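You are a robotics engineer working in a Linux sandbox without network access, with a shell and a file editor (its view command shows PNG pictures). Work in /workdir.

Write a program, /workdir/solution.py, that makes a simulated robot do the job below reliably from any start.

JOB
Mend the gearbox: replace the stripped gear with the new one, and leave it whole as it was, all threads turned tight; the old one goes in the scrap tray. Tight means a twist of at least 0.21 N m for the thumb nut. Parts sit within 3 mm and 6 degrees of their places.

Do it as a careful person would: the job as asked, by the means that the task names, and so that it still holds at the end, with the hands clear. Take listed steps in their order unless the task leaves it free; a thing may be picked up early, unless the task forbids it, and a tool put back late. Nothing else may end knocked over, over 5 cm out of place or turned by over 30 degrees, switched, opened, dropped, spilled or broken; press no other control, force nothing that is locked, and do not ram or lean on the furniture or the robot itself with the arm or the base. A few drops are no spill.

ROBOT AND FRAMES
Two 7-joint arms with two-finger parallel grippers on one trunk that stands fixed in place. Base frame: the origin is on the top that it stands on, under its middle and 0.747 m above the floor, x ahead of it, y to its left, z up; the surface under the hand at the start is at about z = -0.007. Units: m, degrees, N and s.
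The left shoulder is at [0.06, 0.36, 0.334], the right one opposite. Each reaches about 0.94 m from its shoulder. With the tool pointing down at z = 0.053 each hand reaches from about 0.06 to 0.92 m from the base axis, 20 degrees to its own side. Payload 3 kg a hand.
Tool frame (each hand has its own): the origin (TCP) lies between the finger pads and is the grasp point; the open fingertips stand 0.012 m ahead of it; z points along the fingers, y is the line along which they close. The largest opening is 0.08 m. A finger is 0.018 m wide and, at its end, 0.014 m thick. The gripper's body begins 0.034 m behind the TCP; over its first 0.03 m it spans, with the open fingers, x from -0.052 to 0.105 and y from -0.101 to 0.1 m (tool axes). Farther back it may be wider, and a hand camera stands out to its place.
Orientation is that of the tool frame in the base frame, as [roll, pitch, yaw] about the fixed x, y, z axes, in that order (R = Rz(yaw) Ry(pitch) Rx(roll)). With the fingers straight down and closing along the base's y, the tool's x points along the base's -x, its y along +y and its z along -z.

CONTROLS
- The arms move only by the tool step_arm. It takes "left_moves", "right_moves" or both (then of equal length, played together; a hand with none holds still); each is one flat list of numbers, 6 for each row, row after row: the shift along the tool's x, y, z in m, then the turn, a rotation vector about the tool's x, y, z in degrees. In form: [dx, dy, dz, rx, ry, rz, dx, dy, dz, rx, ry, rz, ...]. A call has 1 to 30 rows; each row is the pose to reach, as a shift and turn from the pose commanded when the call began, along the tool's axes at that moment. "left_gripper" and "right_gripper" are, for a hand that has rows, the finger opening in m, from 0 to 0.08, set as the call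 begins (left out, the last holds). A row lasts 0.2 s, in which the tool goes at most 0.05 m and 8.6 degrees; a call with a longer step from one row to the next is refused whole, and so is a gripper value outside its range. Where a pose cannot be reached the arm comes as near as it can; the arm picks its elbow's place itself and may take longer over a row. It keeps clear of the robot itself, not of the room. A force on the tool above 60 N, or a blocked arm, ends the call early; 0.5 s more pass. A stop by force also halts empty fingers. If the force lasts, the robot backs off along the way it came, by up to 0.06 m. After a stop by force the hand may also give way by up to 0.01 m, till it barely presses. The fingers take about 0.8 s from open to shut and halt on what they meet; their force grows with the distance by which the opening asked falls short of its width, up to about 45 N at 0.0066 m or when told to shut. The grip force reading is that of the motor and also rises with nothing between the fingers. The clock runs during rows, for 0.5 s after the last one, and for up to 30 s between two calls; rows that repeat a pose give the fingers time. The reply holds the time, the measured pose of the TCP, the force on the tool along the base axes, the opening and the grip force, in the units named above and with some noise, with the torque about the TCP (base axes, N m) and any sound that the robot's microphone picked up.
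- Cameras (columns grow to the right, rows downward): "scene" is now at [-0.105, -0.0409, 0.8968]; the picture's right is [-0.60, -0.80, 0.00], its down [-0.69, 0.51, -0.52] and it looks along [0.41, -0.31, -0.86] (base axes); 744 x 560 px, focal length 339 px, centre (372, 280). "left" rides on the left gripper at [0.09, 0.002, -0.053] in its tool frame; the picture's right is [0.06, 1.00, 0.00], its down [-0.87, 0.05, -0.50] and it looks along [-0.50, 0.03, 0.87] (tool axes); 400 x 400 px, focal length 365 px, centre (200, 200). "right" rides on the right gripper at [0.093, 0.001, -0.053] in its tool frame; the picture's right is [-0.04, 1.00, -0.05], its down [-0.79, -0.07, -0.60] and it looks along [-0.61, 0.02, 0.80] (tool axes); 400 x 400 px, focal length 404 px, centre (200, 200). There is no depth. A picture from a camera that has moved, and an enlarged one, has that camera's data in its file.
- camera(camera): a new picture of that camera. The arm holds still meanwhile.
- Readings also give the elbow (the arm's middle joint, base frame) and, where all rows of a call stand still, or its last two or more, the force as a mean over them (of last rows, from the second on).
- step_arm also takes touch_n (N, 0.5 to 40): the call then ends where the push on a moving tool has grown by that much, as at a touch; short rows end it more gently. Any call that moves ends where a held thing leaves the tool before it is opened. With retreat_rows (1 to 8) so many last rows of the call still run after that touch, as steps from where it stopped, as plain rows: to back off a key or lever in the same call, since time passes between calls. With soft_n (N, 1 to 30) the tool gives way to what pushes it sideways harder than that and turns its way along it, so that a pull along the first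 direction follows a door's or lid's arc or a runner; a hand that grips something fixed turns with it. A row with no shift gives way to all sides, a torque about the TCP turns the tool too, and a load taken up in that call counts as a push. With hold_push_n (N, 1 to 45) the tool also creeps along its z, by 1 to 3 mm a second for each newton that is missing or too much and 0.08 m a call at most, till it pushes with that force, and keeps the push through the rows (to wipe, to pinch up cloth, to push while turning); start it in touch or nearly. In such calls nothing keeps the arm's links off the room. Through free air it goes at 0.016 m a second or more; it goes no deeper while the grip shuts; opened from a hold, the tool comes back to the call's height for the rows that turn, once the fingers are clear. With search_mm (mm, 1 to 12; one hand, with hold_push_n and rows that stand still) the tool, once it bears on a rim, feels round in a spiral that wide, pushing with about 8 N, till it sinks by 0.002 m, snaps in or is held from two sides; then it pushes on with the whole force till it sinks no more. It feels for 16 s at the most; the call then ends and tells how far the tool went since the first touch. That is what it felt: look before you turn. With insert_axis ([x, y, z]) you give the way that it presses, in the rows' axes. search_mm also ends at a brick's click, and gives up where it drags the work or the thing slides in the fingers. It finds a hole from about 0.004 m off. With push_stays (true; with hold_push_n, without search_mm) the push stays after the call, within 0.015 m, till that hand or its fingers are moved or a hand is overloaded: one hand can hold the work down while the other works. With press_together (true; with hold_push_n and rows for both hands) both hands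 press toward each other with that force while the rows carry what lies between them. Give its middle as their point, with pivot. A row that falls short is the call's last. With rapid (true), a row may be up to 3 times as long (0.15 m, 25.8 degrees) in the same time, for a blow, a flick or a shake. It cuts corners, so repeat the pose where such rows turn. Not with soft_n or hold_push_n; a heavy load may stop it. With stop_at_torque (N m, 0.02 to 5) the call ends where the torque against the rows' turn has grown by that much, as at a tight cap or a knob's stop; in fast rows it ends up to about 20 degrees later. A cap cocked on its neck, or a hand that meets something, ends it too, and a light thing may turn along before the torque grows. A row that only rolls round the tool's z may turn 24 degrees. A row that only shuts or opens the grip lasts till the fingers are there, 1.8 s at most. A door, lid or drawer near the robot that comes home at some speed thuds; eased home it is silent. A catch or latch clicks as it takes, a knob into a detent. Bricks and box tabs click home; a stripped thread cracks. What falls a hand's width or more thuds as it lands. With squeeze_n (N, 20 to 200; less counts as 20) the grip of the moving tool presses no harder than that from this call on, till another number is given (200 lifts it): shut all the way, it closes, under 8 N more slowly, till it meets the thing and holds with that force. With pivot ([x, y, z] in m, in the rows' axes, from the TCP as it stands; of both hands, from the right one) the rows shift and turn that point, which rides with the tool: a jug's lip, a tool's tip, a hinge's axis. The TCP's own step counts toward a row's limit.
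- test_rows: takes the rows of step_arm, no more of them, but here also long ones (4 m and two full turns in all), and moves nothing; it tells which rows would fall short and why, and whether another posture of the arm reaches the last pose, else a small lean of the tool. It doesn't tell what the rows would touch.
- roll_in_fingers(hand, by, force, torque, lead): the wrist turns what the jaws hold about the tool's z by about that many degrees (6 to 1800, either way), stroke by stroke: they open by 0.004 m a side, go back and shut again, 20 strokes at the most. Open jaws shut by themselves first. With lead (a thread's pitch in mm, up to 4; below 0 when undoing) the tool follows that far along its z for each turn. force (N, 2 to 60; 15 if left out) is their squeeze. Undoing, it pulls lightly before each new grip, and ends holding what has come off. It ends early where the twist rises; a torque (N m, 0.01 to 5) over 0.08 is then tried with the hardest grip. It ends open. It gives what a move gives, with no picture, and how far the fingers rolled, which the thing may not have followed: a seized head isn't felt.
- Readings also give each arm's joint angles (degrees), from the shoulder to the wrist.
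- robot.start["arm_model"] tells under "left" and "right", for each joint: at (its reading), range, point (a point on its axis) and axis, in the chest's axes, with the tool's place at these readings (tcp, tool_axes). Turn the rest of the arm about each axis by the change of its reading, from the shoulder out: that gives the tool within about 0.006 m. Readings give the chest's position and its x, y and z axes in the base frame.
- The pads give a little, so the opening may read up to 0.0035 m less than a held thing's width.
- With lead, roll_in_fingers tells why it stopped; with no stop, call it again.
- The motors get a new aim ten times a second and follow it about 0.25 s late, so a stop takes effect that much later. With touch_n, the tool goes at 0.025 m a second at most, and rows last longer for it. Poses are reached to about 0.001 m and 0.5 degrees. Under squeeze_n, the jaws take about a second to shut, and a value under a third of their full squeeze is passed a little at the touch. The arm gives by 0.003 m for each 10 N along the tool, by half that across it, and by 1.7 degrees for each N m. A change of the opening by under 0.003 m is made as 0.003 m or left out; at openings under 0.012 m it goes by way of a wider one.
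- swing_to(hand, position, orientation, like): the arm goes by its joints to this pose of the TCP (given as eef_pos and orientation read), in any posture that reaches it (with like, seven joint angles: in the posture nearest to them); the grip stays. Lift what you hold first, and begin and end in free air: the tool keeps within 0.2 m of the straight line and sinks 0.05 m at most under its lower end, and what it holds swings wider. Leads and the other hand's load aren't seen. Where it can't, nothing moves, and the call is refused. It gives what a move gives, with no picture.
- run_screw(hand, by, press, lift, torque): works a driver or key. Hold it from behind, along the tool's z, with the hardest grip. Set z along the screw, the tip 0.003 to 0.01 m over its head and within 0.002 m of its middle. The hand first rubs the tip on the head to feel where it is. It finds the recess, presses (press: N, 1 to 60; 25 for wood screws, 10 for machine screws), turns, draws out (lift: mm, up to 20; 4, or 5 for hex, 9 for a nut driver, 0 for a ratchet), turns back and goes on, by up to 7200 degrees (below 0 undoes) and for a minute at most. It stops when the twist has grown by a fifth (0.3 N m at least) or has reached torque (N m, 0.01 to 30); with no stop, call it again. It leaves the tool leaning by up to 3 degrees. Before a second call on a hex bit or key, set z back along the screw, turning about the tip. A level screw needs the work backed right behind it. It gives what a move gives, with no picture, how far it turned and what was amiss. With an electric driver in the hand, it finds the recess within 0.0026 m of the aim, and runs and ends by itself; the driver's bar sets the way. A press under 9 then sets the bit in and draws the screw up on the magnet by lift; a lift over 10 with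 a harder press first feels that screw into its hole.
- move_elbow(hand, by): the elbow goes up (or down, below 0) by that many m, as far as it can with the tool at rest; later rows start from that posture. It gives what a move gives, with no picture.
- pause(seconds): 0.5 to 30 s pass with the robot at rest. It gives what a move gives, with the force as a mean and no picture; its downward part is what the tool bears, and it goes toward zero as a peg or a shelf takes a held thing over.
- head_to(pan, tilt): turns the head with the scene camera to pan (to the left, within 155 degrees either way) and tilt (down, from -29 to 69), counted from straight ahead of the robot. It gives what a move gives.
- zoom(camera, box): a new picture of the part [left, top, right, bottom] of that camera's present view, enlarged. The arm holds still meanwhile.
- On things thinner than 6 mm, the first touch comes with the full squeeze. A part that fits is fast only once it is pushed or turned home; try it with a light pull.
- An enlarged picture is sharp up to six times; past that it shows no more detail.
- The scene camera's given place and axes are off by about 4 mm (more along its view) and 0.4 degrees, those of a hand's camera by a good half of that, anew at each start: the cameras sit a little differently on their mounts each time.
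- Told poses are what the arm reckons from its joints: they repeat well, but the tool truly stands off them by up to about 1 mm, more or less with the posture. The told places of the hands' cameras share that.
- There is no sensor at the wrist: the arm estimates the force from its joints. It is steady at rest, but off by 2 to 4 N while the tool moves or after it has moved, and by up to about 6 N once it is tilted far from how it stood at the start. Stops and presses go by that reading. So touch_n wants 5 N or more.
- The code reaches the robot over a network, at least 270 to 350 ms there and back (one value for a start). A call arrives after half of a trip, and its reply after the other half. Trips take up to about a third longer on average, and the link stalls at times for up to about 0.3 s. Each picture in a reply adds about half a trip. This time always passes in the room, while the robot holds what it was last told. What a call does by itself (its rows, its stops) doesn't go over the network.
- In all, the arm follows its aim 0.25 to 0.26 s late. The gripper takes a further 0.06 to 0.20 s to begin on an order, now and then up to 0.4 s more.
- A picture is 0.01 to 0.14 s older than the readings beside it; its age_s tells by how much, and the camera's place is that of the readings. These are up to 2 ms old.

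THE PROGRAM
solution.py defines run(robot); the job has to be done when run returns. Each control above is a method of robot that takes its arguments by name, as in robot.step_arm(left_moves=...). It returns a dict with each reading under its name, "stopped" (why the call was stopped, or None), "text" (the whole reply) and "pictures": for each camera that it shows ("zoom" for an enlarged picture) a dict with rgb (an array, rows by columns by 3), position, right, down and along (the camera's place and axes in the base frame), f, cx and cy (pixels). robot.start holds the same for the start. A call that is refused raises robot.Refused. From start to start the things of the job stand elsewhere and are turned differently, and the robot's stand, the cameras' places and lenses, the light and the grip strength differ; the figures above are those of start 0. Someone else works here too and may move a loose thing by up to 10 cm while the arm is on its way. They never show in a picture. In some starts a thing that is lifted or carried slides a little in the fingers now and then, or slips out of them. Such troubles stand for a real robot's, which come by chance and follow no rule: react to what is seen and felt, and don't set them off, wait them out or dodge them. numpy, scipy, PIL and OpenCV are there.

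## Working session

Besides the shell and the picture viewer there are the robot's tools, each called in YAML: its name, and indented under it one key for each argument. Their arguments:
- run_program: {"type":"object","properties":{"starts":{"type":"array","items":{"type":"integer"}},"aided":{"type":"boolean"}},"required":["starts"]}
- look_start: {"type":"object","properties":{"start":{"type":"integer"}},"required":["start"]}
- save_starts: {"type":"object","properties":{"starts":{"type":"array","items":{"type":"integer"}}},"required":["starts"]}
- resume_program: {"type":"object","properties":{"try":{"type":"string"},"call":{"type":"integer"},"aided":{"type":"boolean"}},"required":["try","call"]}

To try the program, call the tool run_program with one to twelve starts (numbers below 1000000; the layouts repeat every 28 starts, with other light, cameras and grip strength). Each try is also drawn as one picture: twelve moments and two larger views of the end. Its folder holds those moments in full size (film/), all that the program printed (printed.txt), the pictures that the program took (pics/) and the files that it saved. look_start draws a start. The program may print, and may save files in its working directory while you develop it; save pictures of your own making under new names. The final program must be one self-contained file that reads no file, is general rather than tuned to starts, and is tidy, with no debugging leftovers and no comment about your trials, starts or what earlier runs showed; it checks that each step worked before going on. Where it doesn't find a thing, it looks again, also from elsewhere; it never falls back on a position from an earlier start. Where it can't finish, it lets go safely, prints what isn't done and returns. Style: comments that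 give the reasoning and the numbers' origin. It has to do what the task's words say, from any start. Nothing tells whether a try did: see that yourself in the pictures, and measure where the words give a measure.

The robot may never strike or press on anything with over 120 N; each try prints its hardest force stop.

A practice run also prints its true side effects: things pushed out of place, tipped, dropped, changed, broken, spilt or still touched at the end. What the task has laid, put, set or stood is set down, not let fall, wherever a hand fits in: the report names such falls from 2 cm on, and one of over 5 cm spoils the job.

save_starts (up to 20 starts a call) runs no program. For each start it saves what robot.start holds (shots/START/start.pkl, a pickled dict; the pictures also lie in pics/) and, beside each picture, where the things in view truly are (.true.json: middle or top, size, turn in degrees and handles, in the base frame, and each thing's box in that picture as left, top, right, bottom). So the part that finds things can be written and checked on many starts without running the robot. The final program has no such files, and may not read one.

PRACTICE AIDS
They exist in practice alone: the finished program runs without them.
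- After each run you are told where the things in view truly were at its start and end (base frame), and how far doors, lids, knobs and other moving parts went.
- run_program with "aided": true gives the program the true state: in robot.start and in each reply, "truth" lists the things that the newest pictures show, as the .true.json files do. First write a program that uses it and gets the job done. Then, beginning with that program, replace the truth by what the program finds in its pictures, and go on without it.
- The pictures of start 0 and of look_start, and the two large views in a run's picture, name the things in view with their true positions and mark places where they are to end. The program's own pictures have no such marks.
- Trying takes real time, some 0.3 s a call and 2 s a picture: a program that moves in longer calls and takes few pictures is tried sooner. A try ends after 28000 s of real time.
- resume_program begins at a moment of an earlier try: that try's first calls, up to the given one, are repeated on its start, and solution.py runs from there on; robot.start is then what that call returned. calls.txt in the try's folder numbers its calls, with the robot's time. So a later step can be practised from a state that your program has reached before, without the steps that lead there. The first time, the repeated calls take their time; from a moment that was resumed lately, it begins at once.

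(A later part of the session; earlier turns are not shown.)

```bash
cd /workdir && ls && wc src/*.py && cat src/job.py
```

```text
build.sh
cal.py
dims.py
e10.py
e7.py
e8.py
e9.py
ed.py
fake.py
hdr.py
holds.py
kin.py
lay.py
mont.py
off.py
old
pics
plan.py
prof.py
runs
shots
slips.py
sm.py
solution.py
src
start0
state.py
t.py
t2.py
t3.py
tail.py
tr.sh
v
wt.py
    40    343   2797 src/dev.py
   446   2646  22906 src/hand.py
    46    398   3239 src/hooks.py
   763   4106  37446 src/job.py
   254   1311  11327 src/motion.py
    73    400   3223 src/parts.py
   273   1588  12644 src/sight.py
   180   1176   9520 src/table.py
  2075  11968 103102 total


# ---------------------------------------------------------------- the job

class Mender(Handler):

    TIGHT = 0.21  # N m, as the job asks
    LEAD = 0.00075  # of the studs' thread in half a turn, give or take a fifth
    THREAD_END = NUT_SEAT + 0.009  # where a loose nut's underside rests on the stud's point

    def __init__(self, robot):
        super().__init__(robot)
        self.home = None  # where the gearbox was found
        self.berth = None  # where the hand last had room to work on it
        self.strokes = 0  # the most half turns that a nut took to come off

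    # ---- getting to know the place

    def scene_view(self, **box):
        reply = self.robot.zoom(camera="scene", **box) if box else self.robot.camera(camera="scene")
        view = View(reply["pictures"]["zoom" if box else "scene"])
        for arm in self.arms:
            cover_arm(view, arm)
        return view

    def survey_views(self, found):
        """Views of the table: the head's first, then the hands' of what the shoulders hide,
        and of the rest of their reach for as long as a thing is missing."""
        wide = self.scene_view()
        self.table.find_top(wide)
        self.table.find_leaflets(wide)
        self.table.cover_leaflets(wide)
        self.table.note(wide)
        size = np.array(wide.open.shape[::-1])
        half = size * 3 // 16  # enlarged so far, a gear's teeth show
        for y in (-0.53, 0, 0.53):
            middle = np.clip(wide.pixels(np.array([0.33, y, 0])).astype(int), half, size - half)
            yield self.scene_view(box=np.r_[middle - half, middle + half].tolist())
        for radius, azimuths in ((0.33, (-60, -15, 30)), (0.56, (-45, -10, 25, 60)), (0.24, (-85, -40, 10, 70))):
            for self.arm in self.arms:
                for azimuth in azimuths:
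                    point = self.arm.place(azimuth * self.arm.inward, radius, self.table.z)
                    beside = radius == 0.33 and self.box.pose and length(point - self.box.pose.p) < 0.4
                    if self.table.top[self.table.index(point)] and (beside or len(found) < 3):
                        view = self.look_at(point, 0.48, tilts=(30,))
                        if view:
                            yield view
                if self.arm.p[2] < 0.55:
                    self.arm.tuck(15 * self.arm.inward)

    def survey(self):
        for arm in sorted(self.arms, key=lambda arm: -arm.p[1] * arm.inward):
            arm.tuck(15 * arm.inward)
        self.robot.head_to(pan=0, tilt=62)
        self.table, found = Table(), {}
        things = {thing.name: thing for thing in (self.box, self.new_gear, self.tray)}
        for view in self.survey_views(found):
            self.table.cover_leaflets(view)
            self.table.note(view)
            for name, (score, pose) in spot_things(self.table, view).items():
                if score > found.get(name, 0.33 if name == "new gear" else 0.42):
                    found[name], things[name].pose = score, pose
        for name, thing in things.items():
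            if name not in found:
                raise Trouble(f"the {name} is nowhere to be seen")
            self.table.bare |= self.table.patch(thing.hull(), 0.025)

    def choose_arm(self):
        """One arm does all; the other stands aside."""
        costs = []
        for self.arm in self.arms:
            goal, cost = self.box.pose, 0.0
            if not self.workable(goal, self.heights(self.box)):
                able = all(self.side_stances(None))
                goal = able and self.work_place()
                if not goal:
                    goal, cost = able and self.work_place(self.new_gear), 0.2
                cost += length(goal.xy - self.box.pose.xy) if goal else 2.0
            for stance in self.side_stances(None):
                cost += 0.002 * abs(stance[2]) + max(self.arm.radius(stance[0]) - 0.6, 0) * 3 if stance else 3.0
            costs.append(cost)
        self.arm, idle = [self.arms[i] for i in np.argsort(costs)]
        idle.tuck((-20 if idle.radius(self.box.pose.p) < 0.55 else 15) * idle.inward)

    def side_stances(self, box, *ignored):
        """How the hand would get at the loose parts and the tray with the gearbox there."""
        now, self.box.pose = self.box.pose, box
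        stances = [self.grasp(part) for part in self.loose_things() if part in self.parts and part not in ignored]
        stances.append(self.tray_stance(self.TILTS))
        self.box.pose = now
        return stances

    def drawing(self, *shown):
        """The gearbox as it now is. Parts whose turn is unsure only hide edges."""
        shape = Shape().add(HOUSING)
        for part in self.parts:
            if part.fitted:
                shape.add(part.shape, *part.seat, drawn=part in shown)
        return shape

    def redraw_box(self):
        self.box.shape = self.drawing(self.bridge)

    def find_box(self):
        """The gearbox may have swung about a nut that was turned. If both its ends are
        elsewhere, someone else has moved it, and that isn't mine to undo."""
        before = self.box.pose
        self.find(self.box)
        if min(self.shifts(before, self.box.pose)) > 0.02:
            self.home = self.home.moved(self.home.xy + self.box.pose.xy - before.xy)

    def box_views(self):
        for end, distance, roll, tilt in ((-1, 0.13, -120, 0), (1, 0.13, -90, 0), (0, 0.33, -60, 35), (0, 0.17, -60, 35),
                                          (-1, 0.14, 0, 40), (1, 0.14, 0, 40), (0, 0.28, 0, 40), (1, 0.3, 60, 35),
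                                          (-1, 0.13, 90, 0), (1, 0.13, 90, 0), (0, 0.33, 150, 0)):
            point = self.box.pose.on(end * STUD_X, NUT_SEAT).p
            headings = [self.arm.heading_for(point, roll * self.arm.sense + by) for by in (0, 25, -25)]
            yield self.look_at(point, distance, headings, sorted(range(0, 61, 10), key=lambda t: abs(t - tilt)))

    def measure_box(self):
        """Looks at the gearbox from all sides, near and far. An error in the camera's mount
        goes with the hand while the gearbox stays, which tells the two apart."""
        box, arm = self.box, self.arm
        self.find(box)
        views = [view for view in self.box_views() if view]
        if not views:
            raise Trouble("the hand can't get a look at the gearbox")
        doubt, shape, fits = doubts(0.005, 3, z=0.004, size=0.04), self.drawing(self.bridge, *self.nuts), []
        # The mount may be off by more than the edges lie apart, so the fit starts from several.
        for shift in [np.zeros(3), *np.eye(3), *-np.eye(3), *product((-0.8, 0.8), repeat=3)]:
            pose, mount = box.pose, np.r_[0.005 * np.array(shift), 0, 0, 0]
            for reach in (0.008, 0.003):
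                pose = fit(shape, pose, views, doubt, reach, mount)
            fits.append((likeness(shape, pose, views), pose, list(mount)))
        _, pose, arm.mount[:] = max(fits)
        self.redraw_box()
        pose = fit(box.shape, pose, views, doubt, 0.002, arm.mount)
        score, pose = best_fit(box.shape, turned(pose, (0, 180)), views, doubt, 0.002)  # the arrow tells the ends apart
        if score < 1.2 * self.SURE:
            arm.mount[:] = 0
            raise Trouble("the views of the gearbox don't agree")
        box.pose, self.table.z, self.leeway = pose, pose.z, {}
        for thing in (self.tray, self.new_gear):
            thing.pose = thing.pose._replace(z=pose.z)
        self.new_gear.pose = self.new_gear.pose._replace(size=pose.size)
        for nut in self.nuts:
            nut.pose = nut.pose or self.seat(nut)
        for view in views:
            self.table.cover_leaflets(view)
            self.table.note(view)

    # ---- walking the gearbox to where the hand can turn its nuts, and back

    def along_box(self, part, box, heights):
        """The stance that takes the bridge or the gear at its seat, or None."""
        p = self.grip_point(part, box.on(*part.seat), 0)
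        askew = (0,) if part is self.bridge else (0, 20, -20, 40, -40)  # the fingers pass the step gear
        for heading in sorted((box.yaw + end + angle for end in (0, 180) for angle in askew),
                              key=lambda heading: abs(self.arm.roll_for(p, heading) - self.arm.mid_roll)):
            if self.allows(heights, OPEN_HAND, p, heading, 0):
                return p, heading, 0
        return None

    def workable(self, box, heights, margin=0.0):
        for nut in self.nuts:
            p = self.grip_point(nut, box.on(*nut.seat), 0)
            rolls = self.arm.mid_roll + np.linspace(-115, 115, 11)
            if not (0.321 + margin < self.arm.radius(p) < 0.7 - margin and all(
                    self.allows(heights, OPEN_HAND, p, self.arm.heading_for(p, roll), 0) for roll in rolls)):
                return False
        return all(self.along_box(part, box, heights) for part in (self.bridge, self.old_gear))

    def in_reach(self):
        """Whether the hand can work on the gearbox. The margins allow for a nudge of 1 cm."""
        if self.workable(self.box.pose, self.heights(self.box)):
            self.berth = self.box.pose
        return self.berth is not None and self.off_by(self.box.pose, self.berth) < 0.01

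    def nut_stance(self, nut, box, heading, tilt, heights):
        """The stance that takes a nut on its stud, or the bare stud; None if there is no room."""
        p = self.grip_point(nut, box.on(*nut.seat), tilt) + nut.fitted * nut.slack * UP
        x, y, z = ((OPEN_HAND @ tool_axes(heading, tilt).T + p - box.p) @ box.R / box.size).T
        on_bridge = np.any((abs(x) < 0.095) & (abs(y) < 0.018) & (z < NUT_SEAT))
        return (p, heading, tilt) if not on_bridge and self.allows(heights, OPEN_HAND, p, heading, tilt) else None

    def lead(self, box, nut, goal, heights, room):
        """Plans to lead one end of the gearbox, by its nut, straight to where that end is
        at the goal. The other end trails, and the hand turns along, so that the nut isn't
        twisted. Gives the gearbox's last pose and the hand's stances, or None."""
        half = np.sign(nut.seat[0]) * 0.095
        front, back, target = box.on(half, 0).xy, box.on(-half, 0).xy, goal.on(half, 0).xy
        poses = []
        for front in np.linspace(front, target, int(length(target - front) / 0.008) + 2):
            way = (front - back) / length(front - back) * abs(half) * box.size
            back = front - 2 * way
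            poses.append(box.moved(front - way, yaw=bearing(way / half)))
        gaps = [room[self.table.index(pose.to_base(FOOTPRINT))].min() for pose in poses + [goal]]
        if min(gaps) < min(0.015, gaps[0] - 0.005, gaps[-1] - 0.005):
            return None
        for tilt, heading in product(self.TILTS, self.headings(front)):
            def stance(pose):
                return self.nut_stance(nut, pose, heading + pose.yaw - poses[-1].yaw, tilt, heights)
            if all(map(stance, poses[-1:] + poses)):
                return poses[-1], [stance(pose) for pose in poses]
        return None

    def ends_in_turn(self, box, goal):
        """The nuts in the order to try them: pulling is steadier than pushing."""
        def merit(nut):
            way = goal.on(*nut.seat).xy - box.on(*nut.seat).xy
            return length(way) + 0.5 * np.sign(nut.seat[0]) * way @ unit(box.yaw)
        return sorted(self.nuts, key=merit, reverse=True)

    def next_lead(self, box, goal, heights, room):
        """The first of at most two leads that bring the gearbox to the goal, or None."""
        nuts = self.ends_in_turn(box, goal)
        for nut, other in (nuts, nuts[::-1]):
            plan = self.lead(box, nut, goal, heights, room)
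            if plan and (self.off_by(plan[0], goal) < 0.008 or self.lead(plan[0], other, goal, heights, room)):
                return nut, plan[1]
        return None

    def shifts(self, box, goal):
        return [length(box.on(*nut.seat).xy - goal.on(*nut.seat).xy) for nut in self.nuts]

    def off_by(self, box, goal):
        return max(self.shifts(box, goal))

    def floor_plan(self, *ignored):
        """The heights without the gearbox, and each cell's distance from the nearest thing."""
        heights = self.heights(self.box, *ignored)
        free = self.table.top & (heights <= self.table.z)
        return heights, (ndimage.distance_transform_edt(free) - ndimage.distance_transform_edt(~free)) * self.table.CELL

    def work_place(self, *ignored):
        """The nearest pose of the gearbox that can be worked on, reached and left again."""
        box = self.box.pose
        heights, room = self.floor_plan(*ignored)
        wider = ndimage.maximum_filter(heights, 5)  # a walk ends up to 1 cm off
        goals = [(length(spot - box.xy) + 0.001 * abs(angle), box.moved(spot, yaw=box.yaw + angle))
                 for spot in grid(box.xy, 0.36, 0.015)
                 if 0.32 < self.arm.radius(spot) < 0.68 and room[self.table.index(spot)] > 0.055
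                 for angle in range(-80, 81, 10)]
        goals = (goal for _, goal in sorted(goals) if room[self.table.index(goal.to_base(FOOTPRINT))].min() > 0.02
                 and self.workable(goal, wider, 0.012))
        blocked = self.side_stances(None, *ignored).count(None)  # by other things than the gearbox
        for goal in islice(goals, 150):
            if self.next_lead(box, goal, heights, room) and self.next_lead(goal, self.home or box, heights, room):
                if self.side_stances(goal, *ignored).count(None) == blocked:
                    return goal
        return None

    def walk(self, goal, there):
        """The gearbox weighs nearly what a hand may carry, so it is walked like a cupboard:
        one end at a time, just clear of the table."""
        arm = self.arm
        for _ in range(6):
            plan = not there() and self.next_lead(self.box.pose, goal, *self.floor_plan())
            if not plan:
                return
            nut, stances = plan
            p, heading, tilt = stances[0]
            self.go(p + 0.035 * UP, heading, tilt, grip=0.05)
            self.reach_down(p)
            if nut.fitted:
                self.close_on(nut)
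            else:
                arm.jaws(0)
            nut.tight = False  # the gearbox's drag may turn it back
            lift = 0.006 * UP  # of which the arm's give takes 4 mm
            arm.line(p + lift, step=0.002)
            arm.play([(q + lift, tool_axes(heading, tilt)) for q, heading, tilt in stances])
< truncated lines 317-487 >
...eld = abs(arm.opening - self.grip_width(nut)) < 0.005 and arm.p[2] > p[2] - 0.0035 - nut.slack
        arm.line(p)
        arm.jaws(self.grip_width(nut) + 0.01)
        if not held:
            return 0.0
        return limit if "torque" in (stopped or "") else strained - arm.reading("ft_torque")[2]

    def leave_nut(self, nut):
        """Rises from a nut and notes how its flats stand to the gearbox, which may have turned along."""
        heading = self.arm.stance()[1]
        self.rise(0.04)
        self.find_box()
        nut.flats = heading - self.box.pose.yaw

    def run_down(self, nut, free_strokes=0):
        """Turns a nut down its thread till it bears on the bridge: briskly as far as it is
        sure to run free, then by eighths of a turn."""
        arm = self.arm
        self.over_nut(nut, arm.mid_roll + 90)
        seated = self.grip_point(nut, self.seat(nut), 0)[2]
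        for _ in range(free_strokes):
            nut.slack = max(nut.slack - self.LEAD, 0)
            stopped = arm.spin(-180, grip=0, z=seated + nut.slack, stop_at_torque=0.45)
            self.wind_back(nut, 90, seated + nut.slack)
            if stopped:
                break
        self.find_flats(nut)
        for _ in range(80):
            if self.roll_to(arm.mid_roll - 80) >= 0:
                nut.slack = max(nut.slack - self.LEAD, 0)
                self.wind_back(nut, 90, seated + nut.slack)
            # A running nut takes 0.04 N m, but a reading scatters by 0.1.
            bears = all(self.twist(nut, angle, limit=limit) > 0.17 for angle, limit in ((45, 0.25), (3, 2), (3, 2)))
            if self.undo_swing(nut) or bears:
                nut.slack = 0.0
                return self.leave_nut(nut)
        raise Trouble("the thumb nut does not come down")

    def put_nut_on(self, nut):
        if nut.fitted:
            self.run_down(nut)
        else:
            self.start_nut(nut)
            self.run_down(nut, self.strokes - 4)  # the start took over one, and the last one off was partly idle
        if not self.sits(nut):
            raise Trouble("the thumb nut is not down on the bridge")

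    def tighten(self, nut):
        """Turns a nut that bears on, by degrees, till the twist proves it tight. So little a
        turn can also be made with a tilted hand, wherever the gearbox stands."""
        if nut.flats is None:
            self.run_down(nut)
        box, heights = self.box.pose, self.heights(self.box)
        headings = sorted(box.yaw + nut.flats + np.arange(0, 360, 45),
                          key=lambda heading: abs(self.arm.roll_for(self.seat(nut).p, heading)))
        for tilt, heading in product(self.TILTS, headings):
            stances = [self.nut_stance(nut, box, heading - angle, tilt, heights) for angle in (0, 10, 20)]
            if all(stances):
                break
        else:
            raise Trouble("the hand has no room to tighten the thumb nut")
        p = stances[0][0]
        self.go(p + 0.035 * UP, heading, tilt, grip=self.grip_width(nut) + 0.012)
        self.reach_down(p)
        # A reading scatters by 0.1 N m, so what the readings show above the mark has to add up to four times that.
        twists, excess = [], 0.0
        while excess < 0.4 and len(twists) < 8:
            twists.append(self.twist(nut, 2.5, press=min(0.8 + 0.1 * len(twists), 1.2)))
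            excess = max(excess + twists[-1] - self.TIGHT, 0.0)
        turned_back = self.undo_swing(nut)
        self.leave_nut(nut)
        undone = turned_back and wrap(box.yaw - self.box.pose.yaw) > 4
        nut.tight = not undone and (excess >= 0.4 or np.mean(twists[-4:]) > self.TIGHT + 0.05)
        if not nut.tight:
            nut.flats = None
            raise Trouble("the thumb nut does not get tight")

    def tighten_nuts(self):
        for nut in self.nuts:
            if not nut.tight:
                self.tighten(nut)

    def finish(self):
        """Leading the gearbox may loosen a nut, and tightening a nut may turn the gearbox."""
        self.put_back()
        self.tighten_nuts()
        if self.off_by(self.box.pose, self.home) > 0.03:
            raise Trouble("the gearbox has turned along with a nut")

    # ---- parts off and on

    def lift_off(self, part):
        """Takes a part off the gearbox, straight up over the studs."""
        arm = self.arm
        if part in self.nuts:
            self.unscrew(part)
        else:
            self.find_box()
            self.bring_in_reach()
            part.pose = self.seat(part)
            stance = self.along_box(part, self.box.pose, self.heights(self.box))
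            if stance is None:
                raise Trouble(f"there is no room to take the {part.name}")
            p, heading, tilt = stance
            self.go(p + 0.03 * UP, heading, tilt, grip=self.grip_width(part) + 0.012)
            self.reach_down(p)
            self.close_on(part)
        self.take_hold(part)
        clear = arm.aim_p + (0.006 - self.height_over(STUD_TOP)) * UP
        for _ in range(4):
            if not arm.line(clear, step=0.004, touch_n=10) or arm.opening < self.held_width - 0.006:
                part.fitted = False
                self.redraw_box()
                return self.check_grip()
            self.wiggle(2)
        raise Trouble(f"the {part.name} is stuck")

    def lay_aside(self, part):
        if part.fitted:
            self.lift_off(part)
        elif self.held is not part:
            self.pick(part)
        self.park()

    def tray_stance(self, tilts):
        """The stance that stands a gear in the tray: in the middle, or up to 12 mm from it."""
        heights, points = self.heights(self.old_gear), hand_points(0.034)
        floor = self.tray.pose.on(0, TRAY_FLOOR)._replace(size=self.new_gear.pose.size)
        for tilt, shift, heading in product(tilts, [np.zeros(2), *circle(0.012, 0, 8)], self.headings(floor.p)):
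            stance = self.grip_point(self.old_gear, floor.moved(floor.xy + shift), tilt), heading, tilt
            if self.allows(heights, points, *stance):
                return stance
        return None

    def scrap(self, gear):
        if gear.fitted:
            self.lift_off(gear)
        for _ in range(5):
            self.find(self.tray)
            stance = self.held and self.tray_stance([self.level_tilt()])
            if stance:
                p, heading, tilt = stance
                floor = at(p, self.tray.pose.on(0, TRAY_FLOOR).z)
                self.follow_slide(self.picture(of_load=True))
                if self.set_down(*self.stance_for(floor, heading, tilt)):
                    gear.pose = gear.pose._replace(z=floor[2])
                    self.find(self.tray)
                    self.find(gear)
                    inside = self.tray.pose.R.T @ (gear.pose.p - self.tray.pose.p)
                    if abs(inside).max() < 0.028 and gear.pose.lean < 15:
                        return
                continue
            # A tray close to the shoulder takes a tilted hand, and so a new grip on the gear.
            if self.held:
                self.park()
            stance = self.tray_stance(self.TILTS)
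            if stance is None:
                raise Trouble("the hand can't get at the tray")
            self.pick(gear, [tilt for tilt in self.TILTS if self.tray_stance([tilt - 2]) and self.tray_stance([tilt + 2])]
                      or [stance[2]])
        raise Trouble("the stripped gear does not get into the tray")

    def height_over(self, z):
        """How far the held part's underside is above this height of the gearbox's drawing."""
        return self.held_pose(self.hold).z - self.box.pose.on(0, z).z

    def offer(self, part, entry, heading):
        """Holds a part just above what it goes on, lined up by a last look at both."""
        def stance(z):
            tilt, turn_by = self.level_tilt(), 0.0
            if part not in self.nuts:
                yaw = bearing(tool_axes(heading, tilt) @ self.hold.R[:, 0])
                turn_by = wrap(self.box.pose.yaw - yaw, part.period)
            return self.stance_for(self.box.pose.on(part.seat[0], z).p, heading + turn_by, tilt)

        for _ in range(3):
            self.go(*stance(STUD_TOP + 0.025))
            view = self.picture(of_load=True)
            self.follow_slide(view)
            view.cover(part.hull(self.held_pose(self.hold)))
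            seen = fit(self.box.shape, self.box.pose, [view], doubts(0.002, 1))
            if likeness(self.box.shape, seen, [view]) > 0.7 * self.SURE and self.off_by(seen, self.box.pose) < 0.002:
                break
            self.find_box()
            self.bring_in_reach()
        if abs(self.level_tilt()) > 12:
            raise Trouble(f"the {part.name} has tipped in the fingers")
        self.go(*stance(entry + 0.004))

    def feel_for_hole(self):
        self.arm.play([(self.arm.aim_p, self.arm.aim_R)] * 2, hold_push_n=8, search_mm=3)

    def wiggle(self, angle, sink=0.0):
        p, R = self.arm.aim_p - sink * UP, self.arm.aim_R
        self.arm.play([(p, R @ turn("z", angle * share / 3)) for share in (1, 2, 3, 2, 1, 0, -1, -2, -3, -2, -1, 0)])

    def put_on(self, part):
        """Slides the new gear or the bridge down to its seat."""
        arm, seat = self.arm, part.seat[1]
        if part.fitted:
            self.lift_off(part)
        self.bring_in_reach()
        self.pick_upright(part)
        stance = self.along_box(part, self.box.pose, self.heights(self.box))
        if stance is None:
            raise Trouble(f"there is no room to fit the {part.name}")
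        self.offer(part, STUD_TOP if part is self.bridge else SHAFT_TOP, stance[1])
        for attempt in range(7):
            arm.line(at(arm.aim_p, arm.p[2] - self.height_over(seat) - 0.004), step=0.002, touch_n=6 + attempt)
            self.check_grip()
            gap = self.height_over(seat)
            if gap < 0.003:  # whatever it may catch on is 7 mm or more above the seat
                break
            if part is self.new_gear and gap < 0.014:
                self.wiggle(TOOTH * 0.6, sink=0.002)  # tooth on tooth
            elif attempt % 2:
                self.wiggle(1.5, sink=0.002)
            else:
                self.feel_for_hole()
        else:
            raise Trouble(f"the {part.name} does not go down to its seat")
        self.let_go()
        part.fitted = True
        self.redraw_box()
        if not self.sits(part):
            raise Trouble(f"the {part.name} is not seen on its seat")

    def height_on_seat(self, part):
        """How far above its seat a part is seen from two sides; None if it isn't there."""
        self.find_box()
        seat = self.seat(part)
        point = seat.on(0, part.height).p
        views = [self.look_at(point, 0.12 + part.radius, tilts=tilts) for tilts in ((0, 15, 30), (40, 30, 50))]
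        yaws = (0,) if part is self.bridge else np.arange(3) * part.period / 3
        guesses = [guess for z in (0, 0.004, 0.008, 0.012) for guess in turned(seat.on(0, z), yaws)]
        score, pose = best_fit(part.shape, guesses, [view for view in views if view] or [self.picture()],
                               doubts(0.002, 5, z=0.003), 0.003)
        return pose.z - seat.z if score > self.SURE and length(pose.xy - seat.xy) < 0.003 else None

    def sits(self, part):
        height = self.height_on_seat(part)
        return height is not None and height < 0.0025

    def take_stock(self, part):
        """A part may have fallen back on its stud or shaft, or off it."""
        seat = self.seat(part)
        if part is not self.held and (part.fitted or length(part.pose.xy - seat.xy) < 0.03):
            height = self.height_on_seat(part)
            part.fitted, part.slack = height is not None, max(height or 0.0, 0.0)
            part.pose = seat._replace(z=self.table.z)
            self.redraw_box()

    # ---- the whole

    def get_clear(self):
        """After any trouble: the hand lets go, or lays down what it carries, and rises."""
        arm = self.arm
        if self.held and not self.held.fitted:
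            if self.table.patch(self.box.hull())[self.table.index(arm.p)]:
                arm.line(arm.aim_p + max(0.01 - self.height_over(STUD_TOP), 0) * UP, step=0.004, touch_n=15)
            for _ in range(3):
                with suppress(Trouble):
                    self.check_grip()
                    if self.held:
                        self.park()
            if self.held:  # as a last resort, on whatever is below
                arm.line(at(arm.aim_p, self.table.z), step=0.0014, touch_n=6)
                self.let_go()
        elif arm.p[2] < 0.3:
            self.held = None
            arm.jaws(max(arm.opening + 0.01, 0.03))
            self.rise(0.04)

    def attempt(self, name, step, *part):
        """Does a step; after a failure, makes sure of how things are and tries again."""
        troubles = (Trouble, self.robot.Refused)
        for failures in range(6):
            try:
                if failures and self.home:
                    if failures == 3:
                        self.measure_box()
                    self.find_box()
                    if part:
                        self.take_stock(*part)
                    with suppress(Trouble):
                        self.look_round(self.box, *part)
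                    if part and failures > 1:
                        self.set_free(*part)
                step(*part)
                return True
            except troubles as trouble:
                print(f"Trouble in {name}: {trouble}")
                with suppress(*troubles):
                    self.get_clear()
        return False

    def mend(self):
        first, second = self.nuts
        steps = [("finding the things", self.survey),
                 ("making room to work", self.make_room),
                 ("taking the first nut off", self.lay_aside, first),
                 ("taking the second nut off", self.lay_aside, second),
                 ("taking the bridge off", self.lay_aside, self.bridge),
                 ("putting the stripped gear in the tray", self.scrap, self.old_gear),
                 ("fitting the new gear", self.put_on, self.new_gear),
                 ("fitting the bridge", self.put_on, self.bridge),
                 ("putting the first nut on", self.put_nut_on, first),
                 ("putting the second nut on", self.put_nut_on, second),
                 ("tightening the nuts", self.tighten_nuts),
                 ("leaving the gearbox in its place, with its nuts tight", self.finish)]
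        while steps and self.attempt(*steps[0]):
            del steps[0]
        if steps and self.home:
            self.attempt("putting the gearbox back", self.put_back)
        with suppress(self.robot.Refused):
            self.arm.tuck(15 * self.arm.inward)
        print("Not done: " + "; ".join(step[0] for step in steps) if steps else "The gearbox is mended.")


def run(robot):
    Mender(robot).mend()
```

```bash
cd /workdir && sed -n 300,492p src/job.py
```

```text
        self.walk(goal, self.in_reach)
        self.measure_box()
        if not self.in_reach():
            raise Trouble("the hand has no room to turn the nuts")

    def set_free(self, part):
        """Walks the gearbox away from a part that has come to lie against it."""
        if part in self.loose_things() and not self.grasp(part):
            self.walk(self.work_place() or self.home, lambda: self.grasp(part))
            self.pick(part)
            self.park(self.table.patch(self.box.hull(self.berth), 0.03))

    def put_back(self):
        self.find_box()
        self.home = self.home._replace(z=self.box.pose.z, size=self.box.pose.size)
        self.walk(self.home, lambda: self.off_by(self.box.pose, self.home) < 0.003)
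        if self.off_by(self.box.pose, self.home) > 0.02:
            raise Trouble("the gearbox can't be led back")

    # ---- nuts

    def over_nut(self, nut, roll):
        """Brings the open jaws round a nut on its stud."""
        self.find_box()
        self.bring_in_reach()
        nut.pose = self.seat(nut).on(0, nut.slack)
        p = self.grip_point(nut, nut.pose, 0)
        self.go(p + 0.03 * UP, self.arm.heading_for(p, roll), 0, grip=self.grip_width(nut) + 0.012)
        self.reach_down(p)

    def roll_to(self, roll):
        """The turn, in whole eighths, that brings the hand nearest to this roll."""
        p, heading, _ = self.arm.stance()
        return 45 * round((roll - self.arm.roll_for(p, heading)) / 45)

    def wind_back(self, nut, roll, z):
        """Opens the jaws and turns them round the nut, ready for the next stroke."""
        self.arm.spin(self.roll_to(self.arm.mid_roll + roll), grip=self.grip_width(nut) + 0.01, z=z)
        self.arm.ease()

    def find_flats(self, nut):
        """To the pads the nut's rim has eight flats, 2 mm narrower than its corners and good
        for twice the twist. Three widths, 15 degrees apart, tell where they are."""
        arm, wide = self.arm, self.grip_width(nut) + 0.01
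        widths = []
        for angle in (-15, 15, 15):
            arm.spin(angle, grip=wide)
            self.close_on(nut)
            widths.append(arm.opening)
        corner = bearing(widths @ unit(np.array([-120, 0, 120]))) / 8
        arm.spin(wrap(corner + 22.5, 45) - 15, grip=wide)

    def comes_up(self):
        """A light pull: the arm gives by 3 mm at 10 N, so a nut on its thread stays behind."""
        arm = self.arm
        start = arm.p[2]
        arm.line(at(arm.aim_p, start + 0.003), step=0.002)
        return arm.p[2] > start + 0.0018

    def press_depth(self, share):
        """The gearbox stands loose, and on a smooth table it turns sooner than a tight nut. So
        the hand presses it down through the nut, with a share of the grip's force that the
        pads can pass on. It aims lower by 0.4 mm a newton, which arm and pads give."""
        return 0.0004 * share * min(self.squeeze, 30)

    def undo_swing(self, nut):
        """Looks whether the gearbox has turned along with a nut, and if so turns it back by that
        nut: having given way first when pressed down, it does so all the more when it isn't."""
        arm, box, x = self.arm, self.box.pose, nut.seat[0]
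        guesses = [pose.on(-x, 0) for pose in turned(box.on(x, 0), range(-60, 41, 4))]
        score, seen = best_fit(self.box.shape, guesses, [self.picture()], doubts(0.002, 3), 0.003)
        swing = wrap(seen.yaw - box.yaw)
        if score < 0.9 * self.SURE or abs(swing) < 5:  # so close a view may be 2 degrees off
            return False
        now = arm.aim_p, arm.aim_R
        arm.play([now] + between(now, (arm.aim_p, turn("z", -swing) @ arm.aim_R), 1, 3), grip=0)
        arm.jaws(self.grip_width(nut) + 0.01)
        return True

    def break_free(self, nut):
        """Loosens a nut by a flick, which the gearbox's mass resists too. A second flick,
        without pressing, proves that it runs."""
        arm, z = self.arm, self.arm.aim_p[2]

        def swings(share):
            arm.spin(22.5, grip=0, z=z - self.press_depth(share))
            arm.spin(0, z=z)
            return self.undo_swing(nut)

        if all(swings(share) or swings(0) for share in np.linspace(0.8, 1.3, 6)):
            raise Trouble("the thumb nut does not break free")

    def unscrew(self, nut):
        arm = self.arm
        self.over_nut(nut, arm.mid_roll - 90)
        self.find_flats(nut)
        self.break_free(nut)
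        seated = self.grip_point(nut, self.seat(nut), 0)[2]
        end = (self.THREAD_END - NUT_SEAT) * nut.pose.size
        for stroke in range(1, 25):
            nut.slack = min(nut.slack + 1.2 * self.LEAD, end)  # it may have sat short of tight
            arm.spin(self.roll_to(arm.mid_roll + 90), grip=0, z=seated + nut.slack)
            if abs(arm.opening - self.grip_width(nut)) > 0.005:
                raise Trouble("the jaws lost the thumb nut")
            z = arm.p[2]
            if nut.slack > 0.4 * end and self.comes_up():
                nut.pose = nut.pose.moved(at(arm.p, self.seat(nut).z + end + arm.p[2] - z))
                self.strokes = max(self.strokes, stroke)
                return
            self.wind_back(nut, -90, seated + nut.slack)
        raise Trouble("the thumb nut does not come off")

    def start_nut(self, nut):
        """Sets a nut on its stud and turns it till the thread has it; only then may the jaws open."""
        arm = self.arm
        self.bring_in_reach()
        self.pick_upright(nut)
        p = self.seat(nut).p
        self.offer(nut, STUD_TOP, arm.heading_for(p, arm.mid_roll + 110))
        for attempt in range(4):
            arm.line(at(arm.aim_p, arm.p[2] - self.height_over(self.THREAD_END) - 0.005), step=0.002, touch_n=6)
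            if attempt or self.height_over(self.THREAD_END) > 0.0015:
                self.feel_for_hole()
            arm.spin(-220, step=12, z=arm.p[2] - 0.002)
            self.check_grip()
            if not self.comes_up():
                nut.fitted, nut.slack, self.held = True, self.THREAD_END - NUT_SEAT - 2 * self.LEAD, None
                arm.jaws(self.grip_width(nut) + 0.012)
                self.rise(0.03)
                return self.redraw_box()
            arm.spin(220)
        raise Trouble("the thumb nut does not catch its thread")

    def twist(self, nut, angle, press=0.8, limit=2.0):
        """Turns a nut on slowly and tells the twist that it took. The torque reading drifts,
        so it counts against the reading after letting go."""
        arm = self.arm
        p, R = arm.aim_p, arm.aim_R
        low = p - self.press_depth(press) * UP
        poses = between((p, R), (low, R), 0.007, 1) + between((low, R), (low, turn("z", -angle) @ R), 1, min(angle, 5))
        stopped = arm.play([(p, R)] + poses, grip=0, stop_at_torque=limit)
        strained = arm.reading("ft_torque")[2]
        # Fingers that have slid down the nut would feel the bridge instead.
        held = abs(arm.opening - self.grip_width(nut)) < 0.005 and arm.p[2] > p[2] - 0.0035 - nut.slack
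        arm.line(p)
        arm.jaws(self.grip_width(nut) + 0.01)
        if not held:
            return 0.0
        return limit if "torque" in (stopped or "") else strained - arm.reading("ft_torque")[2]

    def leave_nut(self, nut):
        """Rises from a nut and notes how its flats stand to the gearbox, which may have turned along."""
        heading = self.arm.stance()[1]
        self.rise(0.04)
        self.find_box()
        nut.flats = heading - self.box.pose.yaw

    def run_down(self, nut, free_strokes=0):
        """Turns a nut down its thread till it bears on the bridge: briskly as far as it is
        sure to run free, then by eighths of a turn."""
        arm = self.arm
        self.over_nut(nut, arm.mid_roll + 90)
        seated = self.grip_point(nut, self.seat(nut), 0)[2]
        for _ in range(free_strokes):
            nut.slack = max(nut.slack - self.LEAD, 0)
            stopped = arm.spin(-180, grip=0, z=seated + nut.slack, stop_at_torque=0.45)
            self.wind_back(nut, 90, seated + nut.slack)
            if stopped:
                break
        self.find_flats(nut)
        for _ in range(80):
            if self.roll_to(arm.mid_roll - 80) >= 0:
                nut.slack = max(nut.slack - self.LEAD, 0)
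                self.wind_back(nut, 90, seated + nut.slack)
            # A running nut takes 0.04 N m, but a reading scatters by 0.1.
            bears = all(self.twist(nut, angle, limit=limit) > 0.17 for angle, limit in ((45, 0.25), (3, 2), (3, 2)))
            if self.undo_swing(nut) or bears:
                nut.slack = 0.0
                return self.leave_nut(nut)
        raise Trouble("the thumb nut does not come down")

    def put_nut_on(self, nut):
        if nut.fitted:
            self.run_down(nut)
        else:
            self.start_nut(nut)
            self.run_down(nut, self.strokes - 4)  # the start took over one, and the last one off was partly idle
        if not self.sits(nut):
            raise Trouble("the thumb nut is not down on the bridge")

    def tighten(self, nut):
        """Turns a nut that bears on, by degrees, till the twist proves it tight. So little a
        turn can also be made with a tilted hand, wherever the gearbox stands."""
```

```bash
cd /workdir && cat src/motion.py
```

```text
UP = np.array([0.0, 0.0, 1.0])


class Trouble(Exception):
    """A step could not be done."""


class OutOfReach(Trouble):
    """The arm fell short of a pose."""


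def wrap(angle, period=360.0):
    return (angle + period / 2) % period - period / 2


def unit(angle):
    return np.stack([np.cos(np.radians(angle)), np.sin(np.radians(angle))], axis=-1)


def bearing(v):
    return np.degrees(np.arctan2(v[1], v[0]))


def length(v):
    return np.linalg.norm(v, axis=-1)


def turn(axes, angles):
    return Rotation.from_euler(axes, angles, degrees=True).as_matrix()


def at(xy, z):
    return np.array([xy[0], xy[1], z])


def tool_axes(heading, tilt=0.0):
    """Fingers down, the camera's side toward `heading`. A tilt about the line on which
    the jaws close swings the fingertips that way too, and raises the camera."""
    (c, s), (ct, st) = unit(heading), unit(tilt)
    return np.array([[c * ct, s, c * st], [s * ct, -c, s * st], [st, 0.0, -ct]])


def between(start, end, step, sweep):
    """Poses from one to the other, at most `step` metres and `sweep` degrees apart."""
    spin = Rotation.from_matrix(start[1].T @ end[1]).as_rotvec()
    n = int(max(length(end[0] - start[0]) / step, np.degrees(length(spin)) / sweep)) + 1
    return [(start[0] + (end[0] - start[0]) * s, start[1] @ Rotation.from_rotvec(spin * s).as_matrix())
            for s in np.arange(1, n + 1) / n]


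# ---------------------------------------------------------------- the arms

class Arm:
    """One arm, worked like a crane: its links stay near the upright plane through the
    shoulder. `roll` is the hand's turn against that plane, anticlockwise from above and
    0 with the camera toward the shoulder."""

    # Shoulder to wrist: 0.212 m with the elbow at its stop and 0.72 m stretched. Close
    # to either the arm throws its elbow to the side.
    STRETCH = (0.232, 0.69)

    def __init__(self, robot, side, readings):
        self.robot, self.side, self.readings = robot, side, readings
        self.model = model = robot.start["arm_model"][side]
        joints = np.array(model["point"])
        self.shoulder = joints[0] + robot.start["chest position"]
        self.inward = -np.sign(self.shoulder[1])
        self.sense = np.sign(model["axis"][0][2])  # the left arm's joints count the other way
        wrist = np.array(model["tcp"]) - joints[5]
        self.hand_length = abs(wrist @ model["axis"][6])
        self.wrist_offset = np.sqrt(wrist @ wrist - self.hand_length ** 2)
        self.mid_roll = -self.sense * np.mean(model["range"][6])
        self.roll_span = np.ptp(model["range"][6]) / 2 - 25  # the elbow's place uses up some
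        self.aim_p, self.aim_R = self.p, self.R
        camera = robot.start["pictures"][side]
        self.eye = self.R.T @ (camera["position"] - self.p)
        # The fingers fill the foot of the picture, so the camera aims a little high.
        self.gaze = self.R.T @ (np.array(camera["along"]) - 0.1 * np.array(camera["down"]))
        self.mount = np.zeros(6)

    def reading(self, name):
        return np.array(self.readings[f"{self.side}_{name}"])

    @property
    def p(self):
        return self.reading("eef_pos")

    @property
    def R(self):
        return turn("xyz", self.reading("orientation"))

    @property
    def opening(self):
        return float(self.reading("opening"))

    def azimuth(self, p):
        return bearing(p[:2] - self.shoulder[:2])

    def radius(self, p):
        return length(p[:2] - self.shoulder[:2])

    def place(self, azimuth, radius, z):
        return at(self.shoulder[:2] + radius * unit(azimuth), z)

    def roll_for(self, p, heading):
        return self.mid_roll + wrap(heading - 180 - self.azimuth(p) - self.mid_roll)

    def heading_for(self, p, roll):
        return self.azimuth(p) + 180 + roll

    def stance(self):
        """The commanded pose as place, heading and tilt."""
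        x = self.aim_R[:, 0]
        return self.aim_p.copy(), bearing(x), np.degrees(np.arcsin(x[2]))

    def wrist(self, p, R):
        """The wrist stands off the tool's axis on the side of the elbow, which is some
        0.3 m over the shoulder."""
        top = p - self.hand_length * R[:, 2]
        side = R[:, :2] @ (R[:, :2].T @ (self.shoulder + 0.3 * UP - top))
        return top + self.wrist_offset * side / length(side)

    def too_near(self, p, R):
        return self.radius(self.wrist(p, R)) < self.STRETCH[0]

    def reaches(self, p, R):
        return (not self.too_near(p, R) and length(self.wrist(p, R) - self.shoulder) < self.STRETCH[1]
                and abs(self.roll_for(p, bearing(R[:, 0])) - self.mid_roll) < self.roll_span)

    def play(self, poses, grip=None, **options):
        """Runs through these base-frame poses, a row each; tells why it stopped, if it did."""
        while poses:
            rows = []
            for p, R in poses[:30]:
                spin = Rotation.from_matrix(self.aim_R.T @ R).as_rotvec(degrees=True)
                if rows and length(spin - rows[-1][3:]) > 90:
                    break  # rotation vectors jump at half a turn
                rows.append(np.r_[self.aim_R.T @ (p - self.aim_p), spin])
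            order = {f"{self.side}_moves": np.round(np.ravel(rows), 6).tolist()}
            if grip is not None:
                order[f"{self.side}_gripper"] = float(min(grip, 0.08))
            reply = self.robot.step_arm(**order, **options)
            self.readings.update(reply)
            self.aim_p, self.aim_R = poses[len(rows) - 1]
            if reply["stopped"] or "hold_push_n" in options:
                self.resync(1.0)
            if reply["stopped"]:
                return reply["stopped"]
            poses, grip = poses[len(rows):], None
        return None

    def resync(self, share=0.5):
        """Rows count from the commanded pose, which isn't told. In free air the measured
        pose scatters about it, so my reckoning of it is drawn part way there."""
        self.aim_p = self.aim_p + share * (self.p - self.aim_p)
        off = Rotation.from_matrix(self.aim_R.T @ self.R).as_rotvec()
        self.aim_R = self.aim_R @ Rotation.from_rotvec(share * off).as_matrix()

    def line(self, p, R=None, step=0.03, grip=None, **options):
        """A straight move at `step` metres a row."""
        end = (p, self.aim_R if R is None else R)
        return self.play(between((self.aim_p, self.aim_R), end, step, 8), grip, **options)

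    def jaws(self, opening, **options):
        self.play([(self.aim_p, self.aim_R)], opening, **options)

    def spin(self, angle, step=22.5, grip=None, z=None, **options):
        """Works the jaws, then goes to height z, then rolls anticlockwise by angle."""
        poses = [] if grip is None else [(self.aim_p, self.aim_R)]
        p = self.aim_p
        if z is not None:
            p = at(p, z)
            poses.append((p, self.aim_R))
        angle *= 0.99999  # so that half a turn fits into one call
        n = int(np.ceil(abs(angle) / step))
        poses += [(p, self.aim_R @ turn("z", -angle * i / n)) for i in range(1, n + 1)]
        return self.play(poses, grip, **options)

    def arc(self, start, end):
        """Poses from one stance to another, swinging round the shoulder and bulging
        outward where the arm would have to fold too far."""
        a, b = [np.array([self.azimuth(p), self.radius(p), p[2], self.roll_for(p, heading), tilt])
                for p, heading, tilt in (start, end)]
        d = b - a
        way = length([np.radians(d[0]) * max(a[1], b[1]), d[1], d[2]])
        n = int(max(way / 0.025, np.hypot(d[0] + d[3], d[4]) / 7.5)) + 1
        poses = [(start[0], tool_axes(*start[1:]))]
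        for azimuth, radius, z, roll, tilt in a + np.outer(np.arange(1, n) / n, d):
            R = tool_axes(azimuth + 180 + roll, tilt)
            while self.too_near(self.place(azimuth, radius, z), R):
                radius += 0.003
            poses.append((self.place(azimuth, radius, z), R))
        return poses + [(end[0], tool_axes(*end[1:]))]

    def follow(self, poses, grip=None, step=0.045):
        """A move through free air, which has to arrive."""
        path = [(self.aim_p, self.aim_R)]
        for pose in poses:
            path += between(path[-1], pose, step, 8.3)
        stopped = self.play(path[1:], grip)
        short = length(self.p - path[-1][0]) > 0.005
        self.resync(1.0 if short else 0.5)
        if stopped:
            raise Trouble(f"the {self.side} arm was {stopped}")
        if short:
            raise OutOfReach(f"the {self.side} arm fell short of its place")

    def swing(self, p, R, like):
        self.readings.update(self.robot.swing_to(
            hand=self.side, position=p.tolist(), like=[float(angle) for angle in like],
            orientation=Rotation.from_matrix(R).as_euler("xyz", degrees=True).tolist()))
        self.aim_p, self.aim_R = p, R
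        if self.readings["stopped"]:
            self.resync(1.0)

    def tuck(self, azimuth):
        """Stands the arm up, elbow in the crane's plane, the hand high over all on the table."""
        self.line(at(self.aim_p, max(self.aim_p[2], 0.40)), step=0.04)
        self.swing(self.place(azimuth, 0.32, 0.56), tool_axes(azimuth + 180),
                   [self.sense * azimuth, -30, 0, 120, 0, 90, 0])

    def rates(self, joints):
        """How the tool shifts and turns with each joint, in this posture."""
        points, axes = np.array([*self.model["point"], self.model["tcp"]]), np.array(self.model["axis"], float)
        for i, angle in enumerate(joints - self.model["at"]):
            R = Rotation.from_rotvec(axes[i] * angle, degrees=True).as_matrix()
            points[i + 1:] = (points[i + 1:] - points[i]) @ R.T + points[i]
            axes[i + 1:] = axes[i + 1:] @ R.T
        return np.c_[np.cross(axes, points[-1] - points[:-1]), axes].T

    def awkwardness(self, joints):
        """Chiefly the joints' travel for a shift of the tool, in radians to the metre. It is
        5 or 6 in a good posture; from about 11 on, the arm may shudder against a hard thing."""
        to_stops = abs(joints - np.transpose(self.model["range"])).min(axis=0)
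        return (np.linalg.norm(np.linalg.pinv(self.rates(joints))[:, :3], 2)
                + abs(joints[2]) / 25 + np.maximum(3 - to_stops / 2, 0).sum())

    def ease(self):
        """Left to itself the arm wanders into awkward postures. This takes it to the best one
        nearby, the tool at rest, in stages of 32 degrees, in which the tool strays by 1 mm."""
        now, (low, high) = self.reading("joint angles"), np.transpose(self.model["range"])
        best, stages = self.awkwardness(now) - 1, []
        for way in np.outer((1, -1), np.linalg.svd(self.rates(now))[2][-1]):
            path = [now]
            while len(path) < 36 and np.all((path[-1] + 4 * way > low) & (path[-1] + 4 * way < high)):
                path.append(path[-1] + 4 * way)
                idle = np.linalg.svd(self.rates(path[-1]))[2][-1]  # the joints' move that leaves the tool alone
                way = idle * np.sign(idle @ way)
                if (cost := self.awkwardness(path[-1])) < best:
                    best, stages = cost, path[:0:-8][::-1]
        with suppress(self.robot.Refused):
            for like in stages:
                self.swing(self.aim_p, self.aim_R, like)
```

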